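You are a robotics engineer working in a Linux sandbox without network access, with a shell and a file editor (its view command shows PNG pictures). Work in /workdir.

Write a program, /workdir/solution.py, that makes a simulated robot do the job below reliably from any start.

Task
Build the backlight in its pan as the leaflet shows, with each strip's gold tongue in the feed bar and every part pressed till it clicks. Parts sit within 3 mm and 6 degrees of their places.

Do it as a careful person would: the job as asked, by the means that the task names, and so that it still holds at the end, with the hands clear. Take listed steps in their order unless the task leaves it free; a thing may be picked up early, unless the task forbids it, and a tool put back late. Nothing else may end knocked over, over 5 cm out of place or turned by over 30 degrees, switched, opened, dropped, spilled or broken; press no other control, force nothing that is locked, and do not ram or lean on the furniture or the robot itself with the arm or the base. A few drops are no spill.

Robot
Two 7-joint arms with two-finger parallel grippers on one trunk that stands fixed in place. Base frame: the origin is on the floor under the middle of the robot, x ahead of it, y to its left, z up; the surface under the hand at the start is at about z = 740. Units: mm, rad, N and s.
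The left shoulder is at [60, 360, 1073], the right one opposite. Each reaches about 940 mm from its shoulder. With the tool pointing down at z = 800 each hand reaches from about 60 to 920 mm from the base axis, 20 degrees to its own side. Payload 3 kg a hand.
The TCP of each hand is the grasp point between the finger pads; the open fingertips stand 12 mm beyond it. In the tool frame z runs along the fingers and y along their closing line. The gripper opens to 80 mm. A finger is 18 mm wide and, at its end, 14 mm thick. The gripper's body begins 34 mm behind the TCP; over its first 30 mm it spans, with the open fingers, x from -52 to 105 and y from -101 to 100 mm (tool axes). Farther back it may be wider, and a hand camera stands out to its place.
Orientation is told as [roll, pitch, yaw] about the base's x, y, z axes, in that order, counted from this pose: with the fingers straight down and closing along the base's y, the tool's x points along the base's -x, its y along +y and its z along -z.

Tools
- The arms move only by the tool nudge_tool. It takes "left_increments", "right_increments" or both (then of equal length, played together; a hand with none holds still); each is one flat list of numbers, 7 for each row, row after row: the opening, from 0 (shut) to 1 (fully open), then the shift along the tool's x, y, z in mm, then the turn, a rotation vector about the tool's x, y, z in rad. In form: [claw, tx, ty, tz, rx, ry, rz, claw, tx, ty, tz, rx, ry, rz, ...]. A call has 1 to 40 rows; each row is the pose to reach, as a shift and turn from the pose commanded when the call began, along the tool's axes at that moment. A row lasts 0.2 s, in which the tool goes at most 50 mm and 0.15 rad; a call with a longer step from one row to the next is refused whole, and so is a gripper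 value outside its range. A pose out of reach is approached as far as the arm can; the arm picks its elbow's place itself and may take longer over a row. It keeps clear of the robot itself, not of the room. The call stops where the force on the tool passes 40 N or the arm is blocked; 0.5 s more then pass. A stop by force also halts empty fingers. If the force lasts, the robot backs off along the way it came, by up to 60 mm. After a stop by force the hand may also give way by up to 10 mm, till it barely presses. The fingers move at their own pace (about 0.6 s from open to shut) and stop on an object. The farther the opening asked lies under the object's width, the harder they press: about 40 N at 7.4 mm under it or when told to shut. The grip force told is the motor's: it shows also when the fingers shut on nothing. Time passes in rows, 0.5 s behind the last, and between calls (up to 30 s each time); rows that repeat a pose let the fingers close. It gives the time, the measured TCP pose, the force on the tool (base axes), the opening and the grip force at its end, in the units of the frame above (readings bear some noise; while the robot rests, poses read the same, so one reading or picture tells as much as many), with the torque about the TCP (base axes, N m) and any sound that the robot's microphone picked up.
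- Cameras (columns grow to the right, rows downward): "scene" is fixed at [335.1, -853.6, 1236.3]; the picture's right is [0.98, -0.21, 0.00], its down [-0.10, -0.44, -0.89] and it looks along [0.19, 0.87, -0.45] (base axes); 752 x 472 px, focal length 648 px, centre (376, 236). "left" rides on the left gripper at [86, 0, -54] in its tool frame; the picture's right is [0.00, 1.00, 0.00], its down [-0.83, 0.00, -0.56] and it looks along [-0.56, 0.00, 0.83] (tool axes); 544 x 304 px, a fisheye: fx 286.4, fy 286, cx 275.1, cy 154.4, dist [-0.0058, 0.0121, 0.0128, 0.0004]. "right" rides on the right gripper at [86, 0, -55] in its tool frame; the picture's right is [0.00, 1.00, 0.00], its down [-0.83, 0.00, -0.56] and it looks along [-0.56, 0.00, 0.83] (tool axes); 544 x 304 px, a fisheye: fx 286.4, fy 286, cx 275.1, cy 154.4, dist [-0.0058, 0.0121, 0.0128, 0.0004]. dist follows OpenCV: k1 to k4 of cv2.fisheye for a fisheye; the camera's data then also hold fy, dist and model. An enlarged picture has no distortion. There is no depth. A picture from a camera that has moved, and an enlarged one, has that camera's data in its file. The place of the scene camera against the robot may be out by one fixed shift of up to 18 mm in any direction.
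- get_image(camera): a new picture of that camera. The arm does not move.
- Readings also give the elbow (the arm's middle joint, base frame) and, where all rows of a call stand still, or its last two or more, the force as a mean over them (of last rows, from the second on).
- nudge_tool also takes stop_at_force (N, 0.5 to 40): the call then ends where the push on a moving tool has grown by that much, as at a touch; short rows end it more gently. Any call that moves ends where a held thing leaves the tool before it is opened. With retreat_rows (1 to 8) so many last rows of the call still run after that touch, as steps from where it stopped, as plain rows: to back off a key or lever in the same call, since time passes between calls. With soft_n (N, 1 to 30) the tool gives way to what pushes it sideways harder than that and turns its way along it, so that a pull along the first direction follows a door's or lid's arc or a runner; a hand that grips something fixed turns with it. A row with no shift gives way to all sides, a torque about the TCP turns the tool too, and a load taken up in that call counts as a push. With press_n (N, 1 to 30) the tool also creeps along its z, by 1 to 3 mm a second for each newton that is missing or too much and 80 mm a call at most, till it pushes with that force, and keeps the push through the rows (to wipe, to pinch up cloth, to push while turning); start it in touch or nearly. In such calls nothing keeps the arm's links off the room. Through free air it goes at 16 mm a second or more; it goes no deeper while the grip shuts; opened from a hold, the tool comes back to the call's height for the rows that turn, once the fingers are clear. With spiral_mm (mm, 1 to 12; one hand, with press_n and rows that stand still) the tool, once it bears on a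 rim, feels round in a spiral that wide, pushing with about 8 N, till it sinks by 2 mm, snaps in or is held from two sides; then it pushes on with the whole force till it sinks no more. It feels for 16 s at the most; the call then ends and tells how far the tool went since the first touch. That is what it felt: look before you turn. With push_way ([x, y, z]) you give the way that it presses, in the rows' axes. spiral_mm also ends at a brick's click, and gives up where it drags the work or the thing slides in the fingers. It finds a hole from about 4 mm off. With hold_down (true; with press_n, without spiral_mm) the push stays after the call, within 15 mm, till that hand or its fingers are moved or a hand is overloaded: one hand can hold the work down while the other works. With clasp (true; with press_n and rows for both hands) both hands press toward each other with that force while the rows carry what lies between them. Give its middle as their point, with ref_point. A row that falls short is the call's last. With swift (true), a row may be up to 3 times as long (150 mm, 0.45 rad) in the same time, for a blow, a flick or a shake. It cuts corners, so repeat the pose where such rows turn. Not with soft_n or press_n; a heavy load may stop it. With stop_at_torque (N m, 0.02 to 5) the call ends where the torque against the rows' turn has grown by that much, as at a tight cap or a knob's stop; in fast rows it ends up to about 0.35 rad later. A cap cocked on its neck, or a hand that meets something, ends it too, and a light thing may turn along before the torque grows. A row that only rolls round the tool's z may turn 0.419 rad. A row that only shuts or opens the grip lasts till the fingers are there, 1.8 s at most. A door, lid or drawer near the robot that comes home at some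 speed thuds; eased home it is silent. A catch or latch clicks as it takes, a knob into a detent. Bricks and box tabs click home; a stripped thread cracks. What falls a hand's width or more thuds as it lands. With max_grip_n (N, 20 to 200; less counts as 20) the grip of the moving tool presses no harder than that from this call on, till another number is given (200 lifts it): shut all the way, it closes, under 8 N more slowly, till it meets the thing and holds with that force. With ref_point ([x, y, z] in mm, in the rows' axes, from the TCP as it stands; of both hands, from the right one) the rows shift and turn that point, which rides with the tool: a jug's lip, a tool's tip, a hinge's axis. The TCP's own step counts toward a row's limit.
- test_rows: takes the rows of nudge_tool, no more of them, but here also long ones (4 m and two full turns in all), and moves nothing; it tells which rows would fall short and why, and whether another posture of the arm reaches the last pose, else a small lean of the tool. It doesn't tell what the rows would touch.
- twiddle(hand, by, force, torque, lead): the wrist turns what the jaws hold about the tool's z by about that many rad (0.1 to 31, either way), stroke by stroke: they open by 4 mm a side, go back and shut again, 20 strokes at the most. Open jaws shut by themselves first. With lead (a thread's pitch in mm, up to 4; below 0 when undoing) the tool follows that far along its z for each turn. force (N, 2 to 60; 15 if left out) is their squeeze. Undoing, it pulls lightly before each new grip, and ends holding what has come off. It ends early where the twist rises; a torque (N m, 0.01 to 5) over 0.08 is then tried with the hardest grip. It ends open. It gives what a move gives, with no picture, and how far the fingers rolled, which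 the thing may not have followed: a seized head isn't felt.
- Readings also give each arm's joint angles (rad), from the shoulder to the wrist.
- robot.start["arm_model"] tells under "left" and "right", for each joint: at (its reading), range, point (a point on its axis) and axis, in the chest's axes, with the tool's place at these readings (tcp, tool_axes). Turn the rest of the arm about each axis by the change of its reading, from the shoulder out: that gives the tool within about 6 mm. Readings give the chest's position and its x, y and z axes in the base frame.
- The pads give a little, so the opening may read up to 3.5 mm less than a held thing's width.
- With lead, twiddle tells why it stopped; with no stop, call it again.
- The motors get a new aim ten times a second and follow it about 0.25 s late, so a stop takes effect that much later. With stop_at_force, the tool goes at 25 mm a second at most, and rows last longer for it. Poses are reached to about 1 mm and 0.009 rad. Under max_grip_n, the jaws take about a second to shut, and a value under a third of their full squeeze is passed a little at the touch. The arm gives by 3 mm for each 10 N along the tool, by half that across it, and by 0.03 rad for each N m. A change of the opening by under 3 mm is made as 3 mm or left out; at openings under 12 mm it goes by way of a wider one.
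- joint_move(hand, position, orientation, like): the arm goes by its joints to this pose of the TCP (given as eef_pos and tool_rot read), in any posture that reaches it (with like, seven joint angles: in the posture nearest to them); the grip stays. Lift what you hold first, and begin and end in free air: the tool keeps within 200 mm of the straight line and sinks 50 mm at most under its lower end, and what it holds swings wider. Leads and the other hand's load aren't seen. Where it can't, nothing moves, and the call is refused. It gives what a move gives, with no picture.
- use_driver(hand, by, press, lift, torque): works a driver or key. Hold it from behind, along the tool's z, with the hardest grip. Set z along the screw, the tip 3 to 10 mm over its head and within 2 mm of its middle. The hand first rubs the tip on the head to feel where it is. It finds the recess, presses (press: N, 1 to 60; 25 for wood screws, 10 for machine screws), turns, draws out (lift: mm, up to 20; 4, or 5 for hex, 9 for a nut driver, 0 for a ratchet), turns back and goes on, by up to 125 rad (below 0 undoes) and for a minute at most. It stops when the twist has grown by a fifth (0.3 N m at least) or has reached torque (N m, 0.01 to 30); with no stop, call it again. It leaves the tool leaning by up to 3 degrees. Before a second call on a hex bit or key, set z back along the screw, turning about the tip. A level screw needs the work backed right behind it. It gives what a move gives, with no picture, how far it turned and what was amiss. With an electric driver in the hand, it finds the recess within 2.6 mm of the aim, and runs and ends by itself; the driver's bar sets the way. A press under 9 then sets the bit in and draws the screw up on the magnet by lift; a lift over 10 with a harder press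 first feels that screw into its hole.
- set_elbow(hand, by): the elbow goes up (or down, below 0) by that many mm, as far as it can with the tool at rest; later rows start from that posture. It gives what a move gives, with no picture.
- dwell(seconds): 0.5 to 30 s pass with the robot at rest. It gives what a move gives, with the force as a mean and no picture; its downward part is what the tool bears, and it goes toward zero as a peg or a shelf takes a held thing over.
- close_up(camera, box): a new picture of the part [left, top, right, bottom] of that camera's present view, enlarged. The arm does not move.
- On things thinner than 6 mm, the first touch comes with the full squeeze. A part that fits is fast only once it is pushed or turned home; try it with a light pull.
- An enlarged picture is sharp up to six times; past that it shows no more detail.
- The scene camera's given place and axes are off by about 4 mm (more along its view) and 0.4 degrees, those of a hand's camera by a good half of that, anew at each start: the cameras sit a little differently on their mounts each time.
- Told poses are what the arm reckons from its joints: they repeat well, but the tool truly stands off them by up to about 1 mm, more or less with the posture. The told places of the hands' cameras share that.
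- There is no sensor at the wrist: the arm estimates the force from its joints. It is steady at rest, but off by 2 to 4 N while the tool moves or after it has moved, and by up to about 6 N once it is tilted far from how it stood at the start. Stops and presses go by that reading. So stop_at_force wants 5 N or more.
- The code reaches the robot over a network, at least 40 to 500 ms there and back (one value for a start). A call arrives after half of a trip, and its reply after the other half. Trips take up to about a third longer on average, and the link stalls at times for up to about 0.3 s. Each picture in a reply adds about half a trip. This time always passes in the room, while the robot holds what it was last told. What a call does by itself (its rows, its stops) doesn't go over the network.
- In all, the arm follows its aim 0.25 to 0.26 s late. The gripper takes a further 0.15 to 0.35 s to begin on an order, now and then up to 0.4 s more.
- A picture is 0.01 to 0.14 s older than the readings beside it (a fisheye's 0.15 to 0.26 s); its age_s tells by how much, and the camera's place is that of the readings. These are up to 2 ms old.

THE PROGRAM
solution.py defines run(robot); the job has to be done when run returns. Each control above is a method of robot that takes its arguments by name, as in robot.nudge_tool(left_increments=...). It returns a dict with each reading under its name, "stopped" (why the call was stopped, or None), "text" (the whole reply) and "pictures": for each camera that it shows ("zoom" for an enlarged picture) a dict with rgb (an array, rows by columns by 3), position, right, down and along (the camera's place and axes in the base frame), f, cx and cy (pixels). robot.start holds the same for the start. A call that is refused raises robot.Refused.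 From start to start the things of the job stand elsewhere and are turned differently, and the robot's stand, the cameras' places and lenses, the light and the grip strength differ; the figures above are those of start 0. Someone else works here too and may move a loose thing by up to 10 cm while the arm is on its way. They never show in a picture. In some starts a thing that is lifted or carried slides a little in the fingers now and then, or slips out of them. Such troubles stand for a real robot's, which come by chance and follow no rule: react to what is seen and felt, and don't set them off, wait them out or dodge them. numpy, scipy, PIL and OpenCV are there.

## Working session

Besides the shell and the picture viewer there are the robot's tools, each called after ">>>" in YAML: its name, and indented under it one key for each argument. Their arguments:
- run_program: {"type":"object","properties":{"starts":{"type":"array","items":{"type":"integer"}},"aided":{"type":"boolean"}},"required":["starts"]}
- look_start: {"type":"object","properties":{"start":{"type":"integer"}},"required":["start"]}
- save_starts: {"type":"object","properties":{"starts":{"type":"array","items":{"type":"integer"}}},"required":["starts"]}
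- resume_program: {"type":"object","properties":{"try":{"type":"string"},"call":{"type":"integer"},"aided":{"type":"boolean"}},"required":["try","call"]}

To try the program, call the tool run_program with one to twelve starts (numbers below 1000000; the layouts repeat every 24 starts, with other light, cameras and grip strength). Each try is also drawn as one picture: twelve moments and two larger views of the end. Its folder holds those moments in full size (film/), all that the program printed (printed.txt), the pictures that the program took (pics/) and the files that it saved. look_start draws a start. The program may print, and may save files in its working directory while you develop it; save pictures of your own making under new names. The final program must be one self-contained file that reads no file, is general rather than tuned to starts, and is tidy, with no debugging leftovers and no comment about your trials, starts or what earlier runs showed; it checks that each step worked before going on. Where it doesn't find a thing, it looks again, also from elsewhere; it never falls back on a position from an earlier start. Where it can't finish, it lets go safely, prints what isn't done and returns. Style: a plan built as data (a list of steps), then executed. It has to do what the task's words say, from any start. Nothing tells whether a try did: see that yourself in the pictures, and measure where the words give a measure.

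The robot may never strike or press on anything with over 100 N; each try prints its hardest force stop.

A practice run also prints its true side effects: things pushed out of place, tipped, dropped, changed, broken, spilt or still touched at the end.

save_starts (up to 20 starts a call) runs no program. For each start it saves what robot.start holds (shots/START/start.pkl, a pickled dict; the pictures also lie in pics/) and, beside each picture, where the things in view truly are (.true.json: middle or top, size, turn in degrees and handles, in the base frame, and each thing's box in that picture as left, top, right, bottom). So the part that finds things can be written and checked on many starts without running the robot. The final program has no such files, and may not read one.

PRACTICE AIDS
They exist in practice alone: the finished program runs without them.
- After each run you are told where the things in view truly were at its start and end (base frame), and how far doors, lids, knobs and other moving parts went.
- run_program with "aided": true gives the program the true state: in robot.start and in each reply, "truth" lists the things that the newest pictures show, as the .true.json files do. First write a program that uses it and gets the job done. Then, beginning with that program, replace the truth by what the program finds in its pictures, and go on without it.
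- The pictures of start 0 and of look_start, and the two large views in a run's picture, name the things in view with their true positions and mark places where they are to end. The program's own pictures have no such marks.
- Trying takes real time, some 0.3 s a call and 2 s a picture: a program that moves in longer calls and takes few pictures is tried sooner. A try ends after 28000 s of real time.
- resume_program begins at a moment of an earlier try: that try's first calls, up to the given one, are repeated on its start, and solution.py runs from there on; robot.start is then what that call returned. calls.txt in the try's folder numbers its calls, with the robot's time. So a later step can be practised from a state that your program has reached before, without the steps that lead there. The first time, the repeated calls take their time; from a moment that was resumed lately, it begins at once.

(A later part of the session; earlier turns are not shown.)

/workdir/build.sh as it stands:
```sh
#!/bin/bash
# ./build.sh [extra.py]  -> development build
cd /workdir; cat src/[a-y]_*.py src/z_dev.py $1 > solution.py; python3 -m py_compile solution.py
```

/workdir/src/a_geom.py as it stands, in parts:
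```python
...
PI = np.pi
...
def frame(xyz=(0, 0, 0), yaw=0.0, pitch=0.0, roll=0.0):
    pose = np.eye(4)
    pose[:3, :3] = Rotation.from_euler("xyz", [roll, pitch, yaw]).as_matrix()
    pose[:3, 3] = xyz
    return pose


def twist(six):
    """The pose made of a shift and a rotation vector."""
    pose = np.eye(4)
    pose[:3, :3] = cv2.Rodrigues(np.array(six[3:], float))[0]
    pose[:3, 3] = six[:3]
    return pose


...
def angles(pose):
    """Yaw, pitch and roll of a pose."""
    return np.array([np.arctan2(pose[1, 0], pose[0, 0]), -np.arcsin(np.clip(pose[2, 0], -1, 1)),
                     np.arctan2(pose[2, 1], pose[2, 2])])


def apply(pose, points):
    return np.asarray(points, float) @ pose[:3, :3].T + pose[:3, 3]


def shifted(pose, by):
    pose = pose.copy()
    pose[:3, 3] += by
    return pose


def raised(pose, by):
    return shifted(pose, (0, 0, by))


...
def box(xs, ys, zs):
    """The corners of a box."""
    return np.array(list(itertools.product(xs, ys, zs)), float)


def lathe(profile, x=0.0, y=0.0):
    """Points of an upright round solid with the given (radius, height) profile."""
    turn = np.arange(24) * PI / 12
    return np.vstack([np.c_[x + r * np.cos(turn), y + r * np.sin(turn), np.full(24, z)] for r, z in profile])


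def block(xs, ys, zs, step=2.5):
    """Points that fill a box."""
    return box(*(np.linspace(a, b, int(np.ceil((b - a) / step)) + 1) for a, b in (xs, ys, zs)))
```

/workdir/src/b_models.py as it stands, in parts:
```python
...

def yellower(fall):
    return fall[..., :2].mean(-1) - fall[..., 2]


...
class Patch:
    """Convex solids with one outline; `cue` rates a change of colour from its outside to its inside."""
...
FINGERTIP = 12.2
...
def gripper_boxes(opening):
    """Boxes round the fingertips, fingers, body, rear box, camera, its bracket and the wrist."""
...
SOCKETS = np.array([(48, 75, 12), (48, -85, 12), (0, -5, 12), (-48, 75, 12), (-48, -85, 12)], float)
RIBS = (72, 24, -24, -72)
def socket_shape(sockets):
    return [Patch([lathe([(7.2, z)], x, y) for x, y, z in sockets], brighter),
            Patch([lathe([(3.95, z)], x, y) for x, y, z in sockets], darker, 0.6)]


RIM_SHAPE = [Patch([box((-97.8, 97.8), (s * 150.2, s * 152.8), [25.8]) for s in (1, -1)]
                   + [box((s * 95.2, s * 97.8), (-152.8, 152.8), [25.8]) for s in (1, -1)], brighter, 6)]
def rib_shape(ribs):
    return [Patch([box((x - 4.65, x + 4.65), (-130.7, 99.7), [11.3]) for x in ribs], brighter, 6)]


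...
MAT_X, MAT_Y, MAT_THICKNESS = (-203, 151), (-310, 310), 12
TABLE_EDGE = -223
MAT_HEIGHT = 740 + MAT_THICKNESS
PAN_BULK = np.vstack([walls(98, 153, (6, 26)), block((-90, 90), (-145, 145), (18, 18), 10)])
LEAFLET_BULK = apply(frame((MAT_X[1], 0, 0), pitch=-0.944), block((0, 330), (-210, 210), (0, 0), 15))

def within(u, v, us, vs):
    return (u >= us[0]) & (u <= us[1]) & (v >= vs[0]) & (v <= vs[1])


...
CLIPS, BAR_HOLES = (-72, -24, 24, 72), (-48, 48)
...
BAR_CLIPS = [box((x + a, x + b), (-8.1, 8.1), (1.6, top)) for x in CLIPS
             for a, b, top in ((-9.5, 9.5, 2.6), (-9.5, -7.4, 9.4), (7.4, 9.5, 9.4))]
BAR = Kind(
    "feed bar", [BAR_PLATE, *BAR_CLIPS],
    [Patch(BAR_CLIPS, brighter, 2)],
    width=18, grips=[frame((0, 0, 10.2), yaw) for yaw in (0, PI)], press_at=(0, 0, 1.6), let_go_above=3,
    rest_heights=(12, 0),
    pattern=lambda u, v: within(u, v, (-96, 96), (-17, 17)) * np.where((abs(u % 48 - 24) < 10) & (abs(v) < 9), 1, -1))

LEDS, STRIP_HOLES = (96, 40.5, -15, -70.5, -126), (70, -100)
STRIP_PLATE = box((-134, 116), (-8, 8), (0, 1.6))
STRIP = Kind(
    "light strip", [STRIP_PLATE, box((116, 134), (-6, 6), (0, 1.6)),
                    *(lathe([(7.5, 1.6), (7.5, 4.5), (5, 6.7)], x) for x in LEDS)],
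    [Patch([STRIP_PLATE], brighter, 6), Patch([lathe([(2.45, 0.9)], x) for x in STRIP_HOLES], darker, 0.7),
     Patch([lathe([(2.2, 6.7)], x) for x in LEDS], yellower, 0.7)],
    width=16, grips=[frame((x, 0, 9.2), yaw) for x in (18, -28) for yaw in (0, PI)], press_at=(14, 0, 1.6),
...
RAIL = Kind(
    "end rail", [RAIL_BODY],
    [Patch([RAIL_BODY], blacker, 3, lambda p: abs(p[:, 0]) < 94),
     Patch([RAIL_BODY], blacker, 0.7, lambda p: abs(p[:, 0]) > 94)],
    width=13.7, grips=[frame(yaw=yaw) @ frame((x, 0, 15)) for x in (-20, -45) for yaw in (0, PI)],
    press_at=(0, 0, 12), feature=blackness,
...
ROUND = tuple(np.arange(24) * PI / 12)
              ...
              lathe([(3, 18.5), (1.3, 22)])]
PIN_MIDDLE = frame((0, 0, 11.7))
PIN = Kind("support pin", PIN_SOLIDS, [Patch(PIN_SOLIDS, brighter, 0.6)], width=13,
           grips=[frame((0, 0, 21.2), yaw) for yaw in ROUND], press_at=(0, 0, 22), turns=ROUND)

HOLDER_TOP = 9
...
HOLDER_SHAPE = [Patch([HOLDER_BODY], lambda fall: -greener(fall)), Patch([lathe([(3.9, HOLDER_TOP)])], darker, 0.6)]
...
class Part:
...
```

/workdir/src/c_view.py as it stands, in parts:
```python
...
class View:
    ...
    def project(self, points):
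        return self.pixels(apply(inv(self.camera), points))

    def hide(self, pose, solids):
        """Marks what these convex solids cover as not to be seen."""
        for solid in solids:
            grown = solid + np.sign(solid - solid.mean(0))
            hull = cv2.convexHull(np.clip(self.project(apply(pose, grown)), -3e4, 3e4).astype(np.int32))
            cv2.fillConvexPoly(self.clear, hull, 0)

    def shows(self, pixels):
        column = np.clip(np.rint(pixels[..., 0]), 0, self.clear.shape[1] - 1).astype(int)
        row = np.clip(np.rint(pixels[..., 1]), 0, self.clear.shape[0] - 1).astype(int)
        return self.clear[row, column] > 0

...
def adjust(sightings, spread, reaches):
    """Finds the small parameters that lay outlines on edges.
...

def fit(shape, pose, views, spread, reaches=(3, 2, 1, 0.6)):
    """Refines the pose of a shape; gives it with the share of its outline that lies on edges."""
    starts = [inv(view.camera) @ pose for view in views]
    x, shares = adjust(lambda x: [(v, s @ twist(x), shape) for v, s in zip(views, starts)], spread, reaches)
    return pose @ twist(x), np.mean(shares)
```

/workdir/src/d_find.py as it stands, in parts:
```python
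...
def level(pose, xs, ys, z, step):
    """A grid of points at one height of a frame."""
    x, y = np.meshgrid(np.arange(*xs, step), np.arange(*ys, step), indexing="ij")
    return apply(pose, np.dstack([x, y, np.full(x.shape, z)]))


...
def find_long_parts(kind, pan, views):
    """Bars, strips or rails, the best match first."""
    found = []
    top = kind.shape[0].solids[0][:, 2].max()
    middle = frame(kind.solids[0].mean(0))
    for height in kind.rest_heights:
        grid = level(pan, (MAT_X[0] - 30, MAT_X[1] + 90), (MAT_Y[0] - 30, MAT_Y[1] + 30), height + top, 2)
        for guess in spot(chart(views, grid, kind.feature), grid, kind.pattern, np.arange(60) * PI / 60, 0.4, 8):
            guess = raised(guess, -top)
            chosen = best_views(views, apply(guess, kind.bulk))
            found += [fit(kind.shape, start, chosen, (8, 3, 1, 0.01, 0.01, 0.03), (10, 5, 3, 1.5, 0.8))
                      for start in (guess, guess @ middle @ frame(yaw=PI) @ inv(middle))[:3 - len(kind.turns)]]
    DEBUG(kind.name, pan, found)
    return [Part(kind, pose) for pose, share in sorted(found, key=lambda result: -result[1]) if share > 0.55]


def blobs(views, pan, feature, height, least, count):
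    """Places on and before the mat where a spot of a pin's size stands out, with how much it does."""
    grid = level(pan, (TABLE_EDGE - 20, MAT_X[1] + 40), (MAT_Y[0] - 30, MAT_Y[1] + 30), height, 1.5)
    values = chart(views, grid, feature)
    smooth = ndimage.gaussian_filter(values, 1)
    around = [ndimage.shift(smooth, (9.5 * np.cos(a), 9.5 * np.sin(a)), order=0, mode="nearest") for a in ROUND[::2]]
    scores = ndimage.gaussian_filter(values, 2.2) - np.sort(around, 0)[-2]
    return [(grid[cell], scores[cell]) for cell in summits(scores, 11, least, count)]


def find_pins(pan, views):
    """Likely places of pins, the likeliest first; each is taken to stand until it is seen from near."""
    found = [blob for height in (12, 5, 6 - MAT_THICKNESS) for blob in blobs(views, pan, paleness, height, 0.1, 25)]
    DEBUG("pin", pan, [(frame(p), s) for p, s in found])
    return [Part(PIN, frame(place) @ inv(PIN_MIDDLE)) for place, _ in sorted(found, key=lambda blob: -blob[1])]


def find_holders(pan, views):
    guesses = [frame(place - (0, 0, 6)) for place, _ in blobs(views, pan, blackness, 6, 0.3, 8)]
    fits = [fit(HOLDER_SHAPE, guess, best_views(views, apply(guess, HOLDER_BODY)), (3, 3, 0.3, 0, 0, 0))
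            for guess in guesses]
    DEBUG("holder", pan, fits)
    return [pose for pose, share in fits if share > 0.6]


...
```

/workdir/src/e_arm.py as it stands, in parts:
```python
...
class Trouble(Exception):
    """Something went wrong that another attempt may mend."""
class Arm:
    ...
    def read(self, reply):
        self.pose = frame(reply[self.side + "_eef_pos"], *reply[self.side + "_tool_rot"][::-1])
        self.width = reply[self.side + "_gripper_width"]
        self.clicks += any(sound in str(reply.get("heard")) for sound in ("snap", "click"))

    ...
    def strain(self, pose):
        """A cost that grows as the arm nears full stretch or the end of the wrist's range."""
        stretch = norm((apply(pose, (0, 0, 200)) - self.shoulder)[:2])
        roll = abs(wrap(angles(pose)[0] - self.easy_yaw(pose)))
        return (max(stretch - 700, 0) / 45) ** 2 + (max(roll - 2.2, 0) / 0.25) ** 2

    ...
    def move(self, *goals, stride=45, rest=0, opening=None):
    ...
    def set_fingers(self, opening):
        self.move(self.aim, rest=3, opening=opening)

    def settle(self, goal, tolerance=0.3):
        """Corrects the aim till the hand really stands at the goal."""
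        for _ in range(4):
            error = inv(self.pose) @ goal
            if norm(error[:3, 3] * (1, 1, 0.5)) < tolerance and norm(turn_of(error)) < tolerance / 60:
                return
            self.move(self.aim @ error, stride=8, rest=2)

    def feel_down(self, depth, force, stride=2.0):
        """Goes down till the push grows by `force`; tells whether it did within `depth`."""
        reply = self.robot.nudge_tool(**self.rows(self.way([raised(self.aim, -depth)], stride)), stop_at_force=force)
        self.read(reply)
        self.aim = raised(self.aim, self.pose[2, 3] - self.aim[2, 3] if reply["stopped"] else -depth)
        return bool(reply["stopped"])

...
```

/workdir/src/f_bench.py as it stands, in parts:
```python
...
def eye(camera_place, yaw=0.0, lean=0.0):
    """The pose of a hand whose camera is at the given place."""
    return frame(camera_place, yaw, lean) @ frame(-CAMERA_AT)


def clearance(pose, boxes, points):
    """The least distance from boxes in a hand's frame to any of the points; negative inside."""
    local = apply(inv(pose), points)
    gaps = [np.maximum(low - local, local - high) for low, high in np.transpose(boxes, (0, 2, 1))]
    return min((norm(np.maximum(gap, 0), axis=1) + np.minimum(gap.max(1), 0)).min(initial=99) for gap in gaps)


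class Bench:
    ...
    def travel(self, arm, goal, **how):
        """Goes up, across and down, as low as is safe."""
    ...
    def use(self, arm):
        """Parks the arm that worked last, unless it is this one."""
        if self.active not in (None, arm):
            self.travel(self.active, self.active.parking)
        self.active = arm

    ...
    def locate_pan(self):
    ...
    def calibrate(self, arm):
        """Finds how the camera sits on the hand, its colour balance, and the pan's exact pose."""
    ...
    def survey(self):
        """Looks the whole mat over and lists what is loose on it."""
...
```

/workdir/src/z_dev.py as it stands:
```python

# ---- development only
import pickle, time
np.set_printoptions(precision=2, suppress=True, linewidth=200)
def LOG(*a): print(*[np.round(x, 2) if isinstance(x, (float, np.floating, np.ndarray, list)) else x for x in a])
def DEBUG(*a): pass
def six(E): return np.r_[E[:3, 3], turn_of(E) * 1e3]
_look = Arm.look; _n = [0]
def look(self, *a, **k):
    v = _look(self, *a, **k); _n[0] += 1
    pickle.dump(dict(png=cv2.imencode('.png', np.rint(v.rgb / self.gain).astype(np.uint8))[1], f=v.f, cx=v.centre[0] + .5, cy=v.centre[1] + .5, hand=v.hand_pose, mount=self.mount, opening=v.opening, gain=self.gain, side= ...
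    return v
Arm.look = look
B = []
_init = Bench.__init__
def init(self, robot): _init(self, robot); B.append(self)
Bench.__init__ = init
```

View /workdir/pics/a.png

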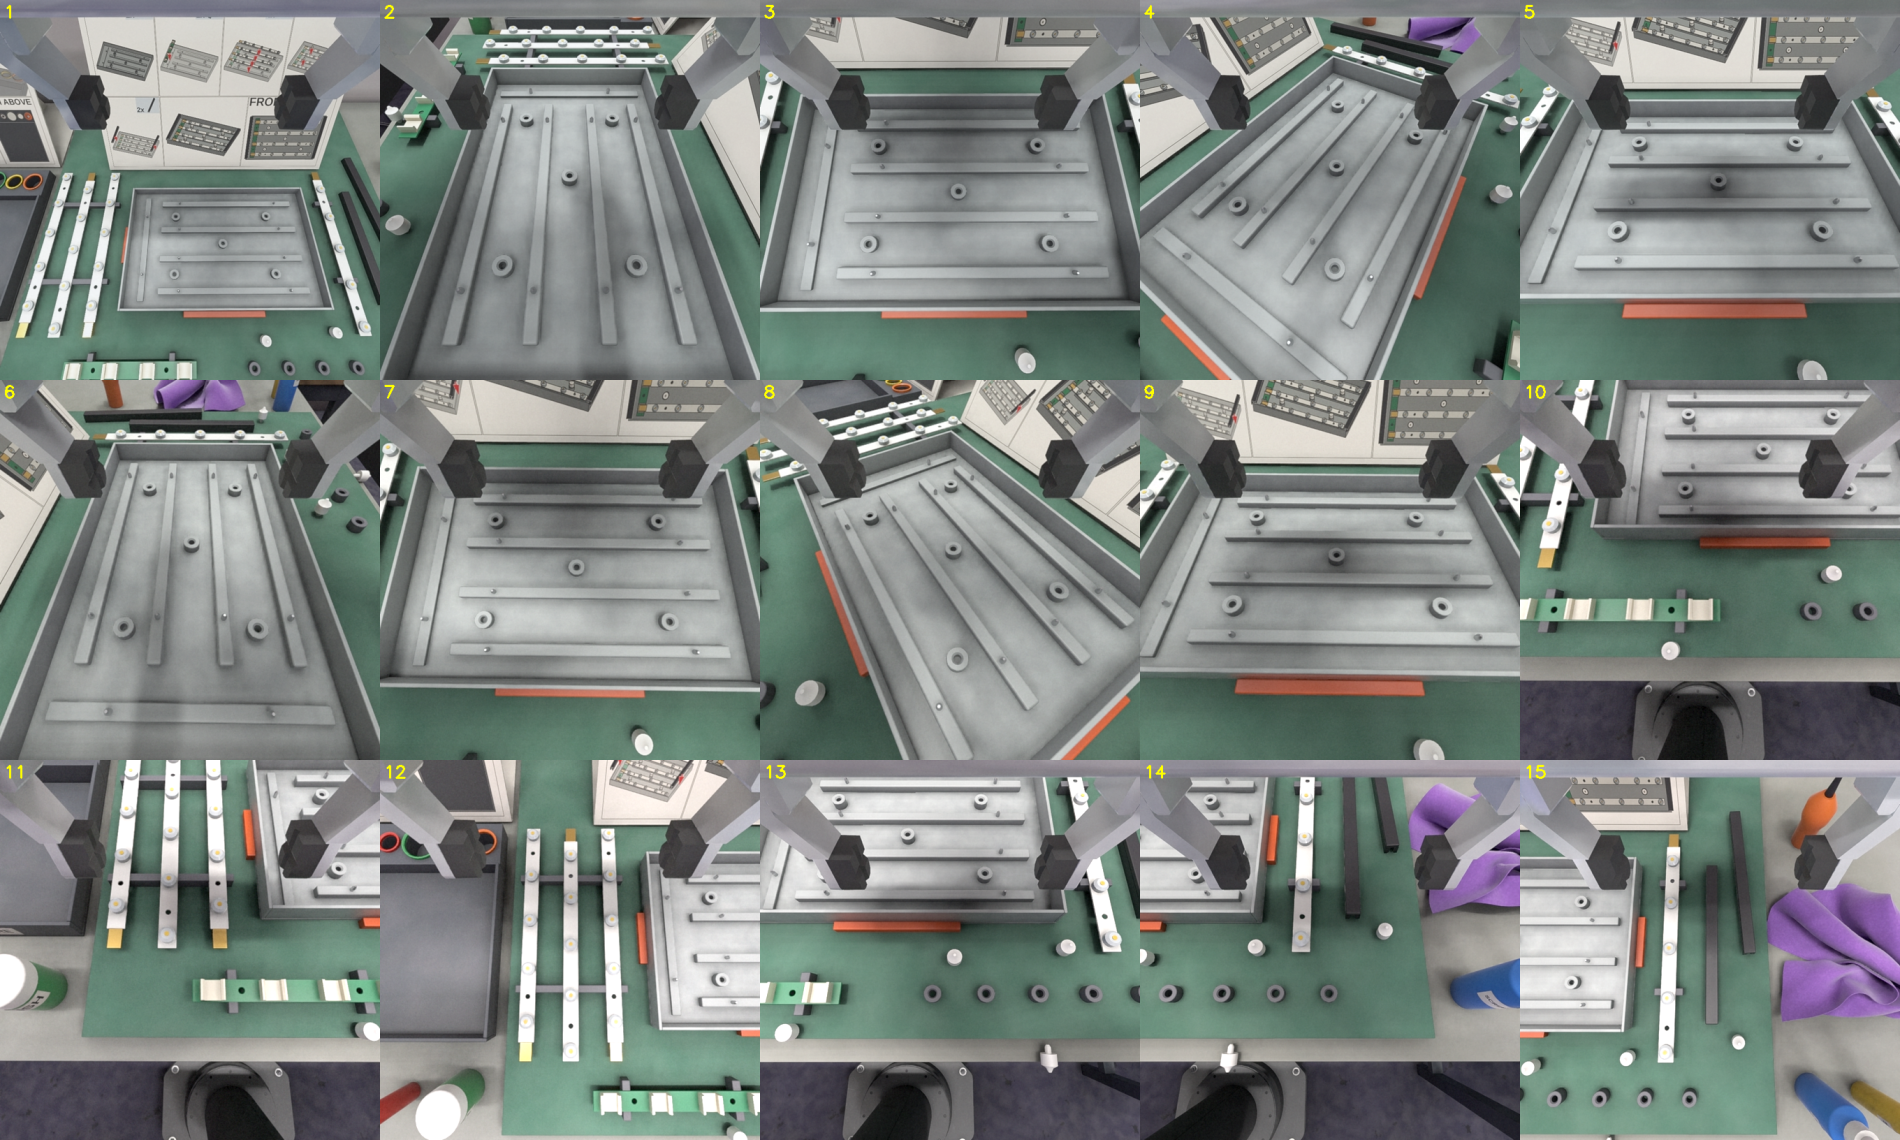

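```bash
cd /workdir && python3 - <<'E'
s=open('src/b_models.py').read()
s=s.replace("[Patch(BAR_CLIPS, brighter, 2)],","[Patch(BAR_CLIPS, brighter, 2), Patch([lathe([(2.55, 1.4)], x) for x in BAR_HOLES], unlike, 0.7)],")
s=s.replace("within(u, v, (-96, 96), (-17, 17))","within(u, v, (-96, 96), (-11, 11))")
s=s.replace("""STRIP_PLATE = box((-134, 116), (-8, 8), (0, 1.6))
""","""STRIP_PLATE, TONGUE = box((-134, 116), (-8, 8), (0, 1.6)), box((115, 134), (-6, 6), (0, 1.6))
""").replace("""[STRIP_PLATE, box((116, 134), (-6, 6), (0, 1.6)),
                    *(""","[STRIP_PLATE, TONGUE, *(")
s=s.replace("""for x in LEDS], yellower, 0.7)],""","""for x in LEDS], yellower, 0.7),
     Patch([STRIP_PLATE, TONGUE], redder, 1.5, lambda p: (p[:, 0] > 115.9) | (p[:, 0] < -133.9))],""")
s=s.replace('''def yellower(fall):''','''def redder(fall):
    return fall[..., 0]


def yellower(fall):''')
open('src/b_models.py','w').write(s)
s=open('src/c_view.py').read()
i=s.index("def fit(")
s=s[:i]+'''def fit(shape, pose, views, spread, reaches=(3, 2, 1, 0.6), about=None):
    """Refines the pose of a shape; gives it with the share of its outline that lies on edges.

    `spread` holds the expected shifts and turns, in the frame `about` or else in the shape's own.
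    """
    about = pose if about is None else about
    starts, rest = [inv(view.camera) @ about for view in views], inv(about) @ pose
    x, shares = adjust(lambda x: [(v, s @ twist(x) @ rest, shape) for v, s in zip(views, starts)], spread, reaches)
    return about @ twist(x) @ rest, np.mean(shares)


'''
open('src/c_view.py','w').write(s)
s=open('src/d_find.py').read()
s=s.replace('''def blobs(views, pan, feature, height, least, count):
    """Places on and before the mat where a spot of a pin's size stands out, with how much it does."""
    grid = level(pan, (TABLE_EDGE - 20, MAT_X[1] + 40), (MAT_Y[0] - 30, MAT_Y[1] + 30), height, 1.5)
''','''def mat_level(pan, height, step):
    return level(pan, (TABLE_EDGE - 20, MAT_X[1] + 90), (MAT_Y[0] - 30, MAT_Y[1] + 30), height, step)


def blobs(views, grid, feature, least, count):
    """Places of a 1.5 mm grid where a spot of a pin's size stands out, with how much it does."""
''')
s=s.replace("grid = level(pan, (MAT_X[0] - 30, MAT_X[1] + 90), (MAT_Y[0] - 30, MAT_Y[1] + 30), height + top, 2)","grid = mat_level(pan, height + top, 2)")
s=s.replace("""    found = [blob for height in (12, 5, 6 - MAT_THICKNESS) for blob in blobs(views, pan, paleness, height, 0.1, 25)]""","""    found = [blob for height in (12, 5, 6 - MAT_THICKNESS)
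             for blob in blobs(views, mat_level(pan, height, 1.5), paleness, 0.15, 25)]""")
s=s.replace("""for place, _ in blobs(views, pan, blackness, 6, 0.3, 8)]""","""for place, _ in blobs(views, mat_level(pan, 6, 1.5)[:90], blackness, 0.3, 8)]""")
s=s.replace("return [pose for pose, share in fits if share > 0.6]","return [pose for pose, share in fits if share > 0.45]")
s=s.replace('''def find_holders''','''def is_upright(pose):
    return pose[2, 2] > 0.95


def ground(places):
    """The height of the mat, the table or the floor under places given in the pan's frame."""
    x, y = places[..., 0], places[..., 1]
    return np.where((x > MAT_X[0]) & (abs(y) < MAT_Y[1]), 0, np.where(x > TABLE_EDGE, -MAT_THICKNESS, -MAT_HEIGHT))


def read_pin(pan, place, views):
    """How a pin stands or lies, from near views of which the first looks straight down on it."""
    near = blobs(views[:1], level(frame(place), (-24, 24), (-24, 24), 0, 1.5), paleness, 0.05, 3)
    if not near:
        return None
    place = apply(inv(pan), min(near, key=lambda blob: norm(blob[0] - place) - 30 * blob[1])[0])
    floor = pan @ frame((*place[:2], ground(place)))
    reaches = (4, 3, 2, 1, 0.6)
    fits = [fit(PIN.shape, floor, views, (3, 3, 2, 0.02, 0.02, 0), reaches)]
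    if fits[0][1] < 0.8:
        middles = [floor @ frame((0, 0, height), yaw, tilt) for tilt, height in PIN_RESTS for yaw in ROUND[::3]]
        fits += [fit(PIN.shape, middle @ inv(PIN_MIDDLE), views, (3, 3, 3, 0.3, 0.15, 0), (5, 4) + reaches, middle)
                 for middle in middles]
    DEBUG("read_pin", pan, fits)
    pose, share = max(fits, key=lambda result: result[1])
    x, y, z = pose[:3, 2]
    LOG("  pin", apply(inv(pan), pose[:3, 3]), pose[:3, 2], share)
    if share < 0.55:
        return None
    return frame(pose[:3, 3]) if is_upright(pose) else frame(pose[:3, 3], np.arctan2(y, x), np.arccos(z))


def find_holders''')
open('src/d_find.py','w').write(s)
s=open('src/b_models.py').read()
s=s.replace("PIN_MIDDLE = frame((0, 0, 11.7))\n","PIN_MIDDLE = frame((0, 0, 11.7))\nPIN_RESTS = ((PI / 2, 6.5), (2.34, 8.2))  # tilt and height of the middle of a pin on its side or on its cone\n")
s=s.replace("LEAFLET_BULK =","EDGE_BULK = np.vstack([block((x, x), (-450, 450), (z, z), 8) for x, z in ((MAT_X[0], 0), (TABLE_EDGE, -MAT_THICKNESS))])\nLEAFLET_BULK =")
open('src/b_models.py','w').write(s)
E
cat > src/g_job.py <<'E'
# ---------------------------------------------------------------- the steps

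@dataclass(eq=False)
class Step:
    """One part and its seat in the pan's frame."""
    kind: Kind
    seat: np.ndarray

    def __str__(self):
        return f"{self.kind.name} at ({self.seat[0, 3]:.0f}, {self.seat[1, 3]:.0f}) of the pan"


PLAN = [Step(BAR, frame((0, 126, 7.9))),
        *(Step(STRIP, frame((x, -2, 11.5), PI / 2)) for x in RIBS),
        *(Step(PIN, frame(socket - (0, 0, 7.2))) for socket in SOCKETS),
        *(Step(RAIL, frame((0, y, 18))) for y in (151.5, -151.5))]


@dataclass(eq=False)
class Carry:
    """A part on its way: the hand's pose in the part's frame, and where the hand takes and leaves it."""
    arm: Arm
    part: Part
    grip: np.ndarray
    pick: np.ndarray
    put: np.ndarray


def grips_of(part):
    """The poses, in the part's frame, in which a hand can take it."""
    if part.kind is not PIN or is_upright(part.pose):
        pad = frame((0, 0, -8))
        return [raised(grip @ pad @ frame(pitch=lean) @ inv(pad), 4 * abs(lean))
                for grip in part.kind.grips for lean in (0, -0.3)]
    middle = part.pose @ PIN_MIDDLE
    heading = np.arctan2(middle[1, 2], middle[0, 2])
    room = middle[2, 3] - apply(part.pose, PIN.bulk)[:, 2].min() - 1
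    grips = []
    for yaw, lean in itertools.product((heading, heading + PI), (-0.3, 0, 0.3, 0.5, 0.7, 0.8)):
        x = 5 * np.sin(2 * lean)
        z = (room - (9 - abs(x)) * abs(np.sin(lean))) / np.cos(lean) - FINGERTIP
        grips.append(inv(part.pose) @ frame(middle[:3, 3], yaw, lean) @ frame((-x, 0, -z)))
    return grips


def facing(seat, grip, yaw=0.0):
    """The hand's pose that sets a pin on a seat, with the hand at the given yaw to the seat."""
    return seat @ frame(yaw=yaw - angles(grip)[0]) @ grip


class Job(Bench):
    def __init__(self, robot):
        super().__init__(robot)
        self.carry = None

    def crowding(self, pose, opening, obstacles):
        """A cost that grows as the fingers or the body of a hand come near to anything."""
        boxes = gripper_boxes(opening)
        near = obstacles[norm(obstacles - pose[:3, 3], axis=1) < 220]
        corners = apply(inv(self.pan) @ pose, np.vstack([box(*sides) for sides in boxes[4:]]))
        body = min(clearance(pose, boxes[4:], np.vstack([near, apply(self.pan, EDGE_BULK)])),
                   (corners[:, 2] - ground(corners)).min())
        return (max(8 - clearance(pose, boxes[:4], near), 0) / 3) ** 2 + (max(16 - body, 0) / 5) ** 2

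    def choose(self, parts, puts_for, in_pan=False, limit=np.inf):
        """The easiest way to take one of the parts and bring it to one of the poses `puts_for(grip)`."""
        options = []
        for part in parts:
            obstacles = self.obstacles(but=part)
            for grip in grips_of(part):
                pick, puts = part.pose @ grip, [put for put in puts_for(grip) if put[2, 2] > 0.6]
                at_pick = self.crowding(pick, part.kind.width + 12, obstacles) if puts else 0
                for put in puts:
                    cost = at_pick + (0 if in_pan else self.crowding(raised(put, 2), 30, obstacles))
                    cost += sum(0.2 * abs(angles(pose)[0]) + 2 * abs(angles(pose)[1]) for pose in (pick, put))
                    cost += norm((pick - put)[:3, 3]) / 500 + abs(grip[0, 3]) / 60
                    options += [(cost + arm.strain(pick) + arm.strain(put) + 0.3 * (arm is not self.active),
                                 Carry(arm, part, grip, pick, put)) for arm in self.arms]
        for cost, carry in sorted(options, key=lambda option: option[0])[:25]:
            if cost < limit:
                self.use(carry.arm)
                LOG("  option", cost, carry.arm.side, *[np.r_[(inv(self.pan) @ p)[:3, 3], angles(p)[:2]] for p in (carry.pick, carry.put)])
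                if carry.arm.reaches([raised(carry.pick, 50), carry.pick, raised(carry.put, 50), carry.put]):
                    return carry
        return None

    def inspect_pin(self, pin):
        """Looks at a pin from near; forgets it if there is none."""
        place = (pin.pose @ PIN_MIDDLE)[:3, 3]
        poses = [eye(place + (-12, 0, 135), lean=0.3), eye(place + (-105, 0, 115))]
        arm = min(self.arms, key=lambda arm: arm.strain(poses[0]) + 0.5 * (arm is not self.active))
        self.use(arm)
        views = []
        for pose in poses:
            self.travel(arm, pose, rest=2, opening=60)
            views.append(arm.look(place, 35))
        pin.pose = read_pin(self.pan, place, views)
        if pin.pose is None:
            self.loose.remove(pin)
        return pin.pose is not None

    def pick_up(self, carry):
        arm, part, kind = carry.arm, carry.part, carry.part.kind
        self.travel(arm, raised(carry.pick, 25), rest=2, opening=kind.width + 12)
        view = arm.look((part.pose @ PIN_MIDDLE)[:3, 3] if kind is PIN else None)
        spread = (2, 2, 0.3, 0, 0, 0) if kind is PIN else (3, 3, 0.7, 0.003, 0.003, 0.015)
        pose, share = fit(kind.shape, part.pose, [view], spread, (5, 3, 2, 1, 0.6), frame(part.pose[:3, 3]))
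        LOG("  pre", six(inv(part.pose) @ pose), share)
        if share < 0.5:
            raise Trouble(f"the {kind.name} is no longer where it was seen")
        part.pose, carry.pick = pose, pose @ carry.grip
        arm.settle(raised(carry.pick, 15), 0.6)
        arm.feel_down(15, 8, 3)
        if arm.pose[2, 3] > carry.pick[2, 3] + 2:
            raise Trouble(f"the fingers met something on their way down to the {kind.name}")
        self.carry = carry
        arm.set_fingers(0)
        carry.grip = inv(part.pose) @ arm.pose
        carry.grip = carry.grip @ frame((0, inv(carry.grip)[1, 3], 0))
        LOG("  gripped", arm.width, six(inv(carry.pick) @ arm.pose))
        arm.move(raised(arm.aim, 25), stride=12)
        self.check_hold()

    def check_hold(self):
        if abs(self.carry.arm.width + 1 - self.carry.part.kind.width) > 3:
            raise Trouble(f"the {self.carry.part.kind.name} is not rightly in the fingers")

    def measure_hold(self):
        """Sees how the part sits in the fingers; gives the view with the part masked out."""
        self.check_hold()
        carry, arm, kind = self.carry, self.carry.arm, self.carry.part.kind
        pose = arm.pose @ inv(carry.grip)
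        view = arm.look(pose[:3, 3] if kind is PIN else None, 28)
        shape = [replace(patch, cue=unlike) for patch in kind.shape] if kind is PIN else kind.shape
        spread = (1.5, 0.3, 0.7, 0.01, 0.03, 0) if kind is PIN else (4, 0.3, 1, 0.005, 0.02, 0.015)
        found, share = fit(shape, pose, [view], spread, (3, 2, 1, 0.6), arm.pose @ frame((0, 0, -8)))
        LOG("  hold", six(inv(arm.pose) @ found @ carry.grip), share)
        carry.grip = inv(found) @ arm.pose
        view.hide(found, kind.solids)
        return view

    def measure_pan(self, view):
        """Corrects the pan's pose by what a near view shows of it."""
        for part in self.seated:
            view.hide(part.pose, part.kind.solids)
        ribs = [x for x in RIBS if view.shows(view.project(apply(self.pan, block((x, x), (-130, 100), (11, 11))))).any()]
        shape = socket_shape(SOCKETS) + RIM_SHAPE + rib_shape(ribs)
        about = frame(view.hand_pose[:3, 3])
        pan, share = fit(shape, self.pan, [view], (1.5, 1.5, 0.4, 0, 0, 0.004), (2, 1.5, 1, 0.6), about)
        LOG("  pan", six(inv(about) @ pan @ inv(self.pan) @ about), share)
        return pan

    def set_down(self, measure_seat, slack, let_go_above=-3.0):
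        """Brings the part over its seat, lines it up by sight, lowers it till it is in, and lets go."""
        carry, arm = self.carry, self.carry.arm
        planned = carry.put @ inv(carry.grip)
        self.travel(arm, raised(carry.put, 13), rest=2, stride=35)
        for miss in ((0, 0), (0, 0), (0.7, 0), (-0.7, 0), (1.5, 0), (-1.5, 0), (0, 1.5), (0, -1.5)):
            seat = measure_seat(self.measure_hold(), planned)
            goal = shifted(seat @ carry.grip, (*miss, 0))
            arm.settle(raised(goal, 10))
            LOG("  settled", six(inv(raised(goal, 10)) @ arm.pose))
            arm.feel_down(10 - let_go_above, 6)
            LOG("  down", six(inv(goal) @ arm.pose), arm.clicks)
            if arm.pose[2, 3] - goal[2, 3] < slack:
                self.let_go()
                return seat
            arm.move(raised(goal, 13), stride=8, rest=2)
        raise Trouble(f"the {carry.part.kind.name} does not go into its seat")

    def let_go(self):
        arm, kind = self.carry.arm, self.carry.part.kind
        self.carry = None
        arm.set_fingers(max(kind.width, arm.width) + 3)
        arm.move(raised(arm.aim, 22), stride=8)

    def put_back(self):
        """Returns what a hand still holds to where it came from."""
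        carry = self.carry
        if carry is not None and carry.arm.width > 1:
            self.travel(carry.arm, raised(carry.pick, 12))
            carry.arm.feel_down(13, 6)
            self.let_go()
        self.carry = None

    def press_home(self, arm, point, clicks):
        """Presses on a point with the shut fingertips, harder each time, till a click is heard."""
        yaw, lean, _ = angles(arm.aim)
        over = frame(point + (0, 0, 7), yaw, lean) @ frame((9 * np.sign(lean.round(1)) * (abs(lean) > 0.2), 0, -FINGERTIP) * np.array(-1))
        arm.set_fingers(0)
        arm.move(raised(over, arm.aim[2, 3] - over[2, 3]), over, stride=15, rest=1)
        for force in (20, 8, 6):
            arm.feel_down(18, force, 0.8)
            LOG("  press", force, arm.pose[2, 3] - over[2, 3] + 7, arm.clicks)
            if arm.clicks > clicks:
                break
        arm.move(raised(over, 10), stride=10)
        if arm.clicks == clicks:
            raise Trouble("no click was heard")

    def stand_up(self, pin):
        """Brings a fallen pin upright into a holder, first laying it out in the open if need be."""
        def into_holder(grip):
            return [facing(raised(holder, HOLDER_TOP - 7), grip, yaw) for holder in self.holders for yaw in (0, 0.4, -0.4)]

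        def holder_seen(view, seat):
            holder = min(self.holders, key=lambda pose: norm((pose - seat)[:3, 3]))
            return fit(HOLDER_SHAPE, holder, [view], (0.7, 1.5, 0.3, 0, 0, 0))[0] @ inv(holder) @ seat

        carry = self.choose([pin], into_holder, limit=14)
        if carry is not None:
            self.pick_up(carry)
            pin.pose = self.set_down(holder_seen, 5.5)
            return
        obstacles = self.obstacles(but=pin)
        spots = [Part(PIN, self.pan @ frame((x, y, 6.5), 0, PI / 2) @ inv(PIN_MIDDLE))
                 for x in range(-170, -90, 20) for y in range(-280, 281, 20)]
        spots.sort(key=lambda at: self.crowding(at.pose @ grips_of(at)[5], 25, obstacles)
                   + max(30 - norm(obstacles - (at.pose @ PIN_MIDDLE)[:3, 3], axis=1).min(), 0)
                   + norm((at.pose - pin.pose)[:3, 3]) / 300)
        carry = self.choose([pin], lambda grip: [at.pose @ grip for at in spots[:5]])
        if carry is None:
            raise Trouble("no hand gets at the fallen pin")
        self.pick_up(carry)
        pin.pose = self.set_down(lambda view, seat: seat, 5.5, 0)

    def standing_pin(self):
        """A pin that stands, seen from near; fallen pins are stood up once no other is left."""
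        left = sum(step.kind is PIN for step in PLAN) - sum(part.kind is PIN for part in self.seated)
        fallen = []
        for pin in [part for part in self.loose if part.kind is PIN][:left + 4]:
            if len(fallen) < left and self.inspect_pin(pin):
                if is_upright(pin.pose):
                    return [pin]
                fallen.append(pin)
                self.loose.remove(pin)
                self.loose.insert([i for i, part in enumerate(self.loose + [pin] * left) if part.kind is PIN][left - 1], pin)
        for pin in fallen[:1] * 4:
            self.stand_up(pin)
            if not self.inspect_pin(pin):
                break
            if is_upright(pin.pose):
                return [pin]
        return []

    def install(self, step):
        kind = step.kind
        parts = self.standing_pin() if kind is PIN else [part for part in self.loose if part.kind is kind]
        if not parts:
            raise Trouble(f"no {kind.name} is to be seen")
        seat = self.pan @ step.seat
        carry = self.choose(parts, lambda grip: [facing(seat, grip)] if kind is PIN else
                            [seat @ frame(yaw=turn) @ grip for turn in kind.turns], in_pan=True)
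        if carry is None:
            raise Trouble(f"no hand gets the {kind.name} to its seat")
        self.pick_up(carry)
        clicks = carry.arm.clicks
        seat = self.set_down(lambda view, planned: self.measure_pan(view) @ inv(self.pan) @ planned,
                             max(3.2, kind.let_go_above + 1.5), kind.let_go_above)
        carry.part.pose = seat
        self.press_home(carry.arm, apply(seat, kind.press_at), clicks)
        self.loose.remove(carry.part)
        self.seated.append(carry.part)


E
cat > src/h_run.py <<'E'
def run(robot):
    job = Job(robot)
    job.locate_pan()
    for arm in job.arms:
        job.calibrate(arm)
    job.survey()
    for step in PLAN:
        LOG(str(step))
        for attempt in range(3):
            try:
                job.install(step)
                break
            except Trouble as trouble:
                print(f"{step}: {trouble}")
                job.put_back()
                job.survey()
        else:
            break
    job.use(None)
E
python3 - <<'E'
s=open('/workdir/src/z_dev.py').read()
s=s.replace("def LOG(*a): print(*[","_log = open('log.txt', 'w')\ndef LOG(*a): _print(f'[v{_n[0]} c{_c[0]}]', *[").replace("else x for x in a])","else x for x in a], file=_log, flush=True)")
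s+='''_print = print
def print(*a): _print(*a); LOG('PRINT', *a)
_c = [0]
class Counting:
    def __init__(s, r): s._r = r; s.start = r.start
    def __getattr__(s, k):
        def call(**kw):
            _c[0] += 1
            r = getattr(s._r, k)(**kw)
            if r.get('heard') and r['heard'] != 'snap' or r.get('stopped') and 'stop_at_force' not in kw: LOG('EVENT', k, r.get('heard'), r.get('stopped'))
            if k == 'test_rows' and 'every row' not in r['text']: LOG('   ', r['text'][:200])
            return r
        return call
_run = run
def run(robot):
    t = time.time(); _run(Counting(robot)); _print('seated', len(B[0].seated), 'real', round(time.time() - t), 'cpu', round(time.process_time()))
'''
open('/workdir/src/z_dev.py','w').write(s)
E
./build.sh
```

```text
(no output)
```

>>> run_program:
  starts: [15]

```text
start 15: the program ran to its end; ended at 517 s after 309 calls; force stops 0; side effects: none; picture: runs/012_start15/film.png
truly, at the start (base frame, mm): green feed bar middle [419.0, 40.0, 769.0], turned 0.0 degrees; short light strip middle [589.0, 104.0, 768.0], turned 0.0 degrees; short light strip middle [589.0, 150.0, 768.0], turned -180.0 degrees; short light strip middle [589.0, 196.0, 768.0], turned 0.0 degrees; short light strip middle [589.0, -284.0, 768.0], turned -180.0 degrees; white support pin middle [384.0, -214.0, 763.0], turned -179.0 degrees; white support pin middle [411.0, -205.0, 763.0], turned -87.0 degrees; white support pin middle [456.0, -384.0, 763.0], turned 126.0 degrees; white support pin middle [434.0, -83.0, 763.0], turned 38.0 degrees; white support pin middle [461.0, -234.0, 763.0], turned 136.0 degrees; black end rail middle [587.0, -332.0, 758.0], turned -90.0 degrees; black end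 rail middle [587.0, -378.0, 758.0], turned -90.0 degrees; screen care caddy middle [602.0, 335.0, 755.0], turned -90.0 degrees; backlight pan middle [585.0, -90.0, 765.0], turned -90.0 degrees; green polish jar middle [422.0, 262.0, 769.0], turned -90.0 degrees; red screen brush middle [418.0, 322.0, 785.0], turned -90.0 degrees
truly, at the end (base frame, mm): green feed bar middle [585.0, 37.0, 765.0], turned 90.0 degrees; short light strip middle [589.0, 104.0, 768.0], turned 0.0 degrees; short light strip middle [587.0, 150.0, 768.0], turned 180.0 degrees; short light strip middle [589.0, 196.0, 768.0], turned 0.0 degrees; short light strip middle [589.0, -284.0, 768.0], turned -180.0 degrees; white support pin middle [384.0, -214.0, 763.0], turned -179.0 degrees; white support pin middle [411.0, -205.0, 763.0], turned -87.0 degrees; white support pin middle [456.0, -384.0, 763.0], turned 126.0 degrees; white support pin middle [434.0, -83.0, 763.0], turned 38.0 degrees; white support pin middle [461.0, -234.0, 763.0], turned 136.0 degrees; black end rail middle [587.0, -332.0, 758.0], turned -90.0 degrees; black end rail middle [587.0, -378.0, 758.0], turned -90.0 degrees; blue screen spray middle [422.0, -440.0, 795.0], turned -90.0 degrees; yellow swab tube middle [418.0, -498.0, 780.0], turned -90.0 degrees; red screen brush middle [418.0, 322.0, 785.0], turned -90.0 degrees; grey replacement remote middle [487.0, 555.0, 749.0], turned 2.0 degrees
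feed bar at (0, 126) of the pan: the feed bar is no longer where it was seen
light strip at (72, -2) of the pan: the light strip does not go into its seat
light strip at (72, -2) of the pan: the light strip does not go into its seat
light strip at (72, -2) of the pan: the light strip does not go into its seat
seated 1 real 686 cpu 40
```

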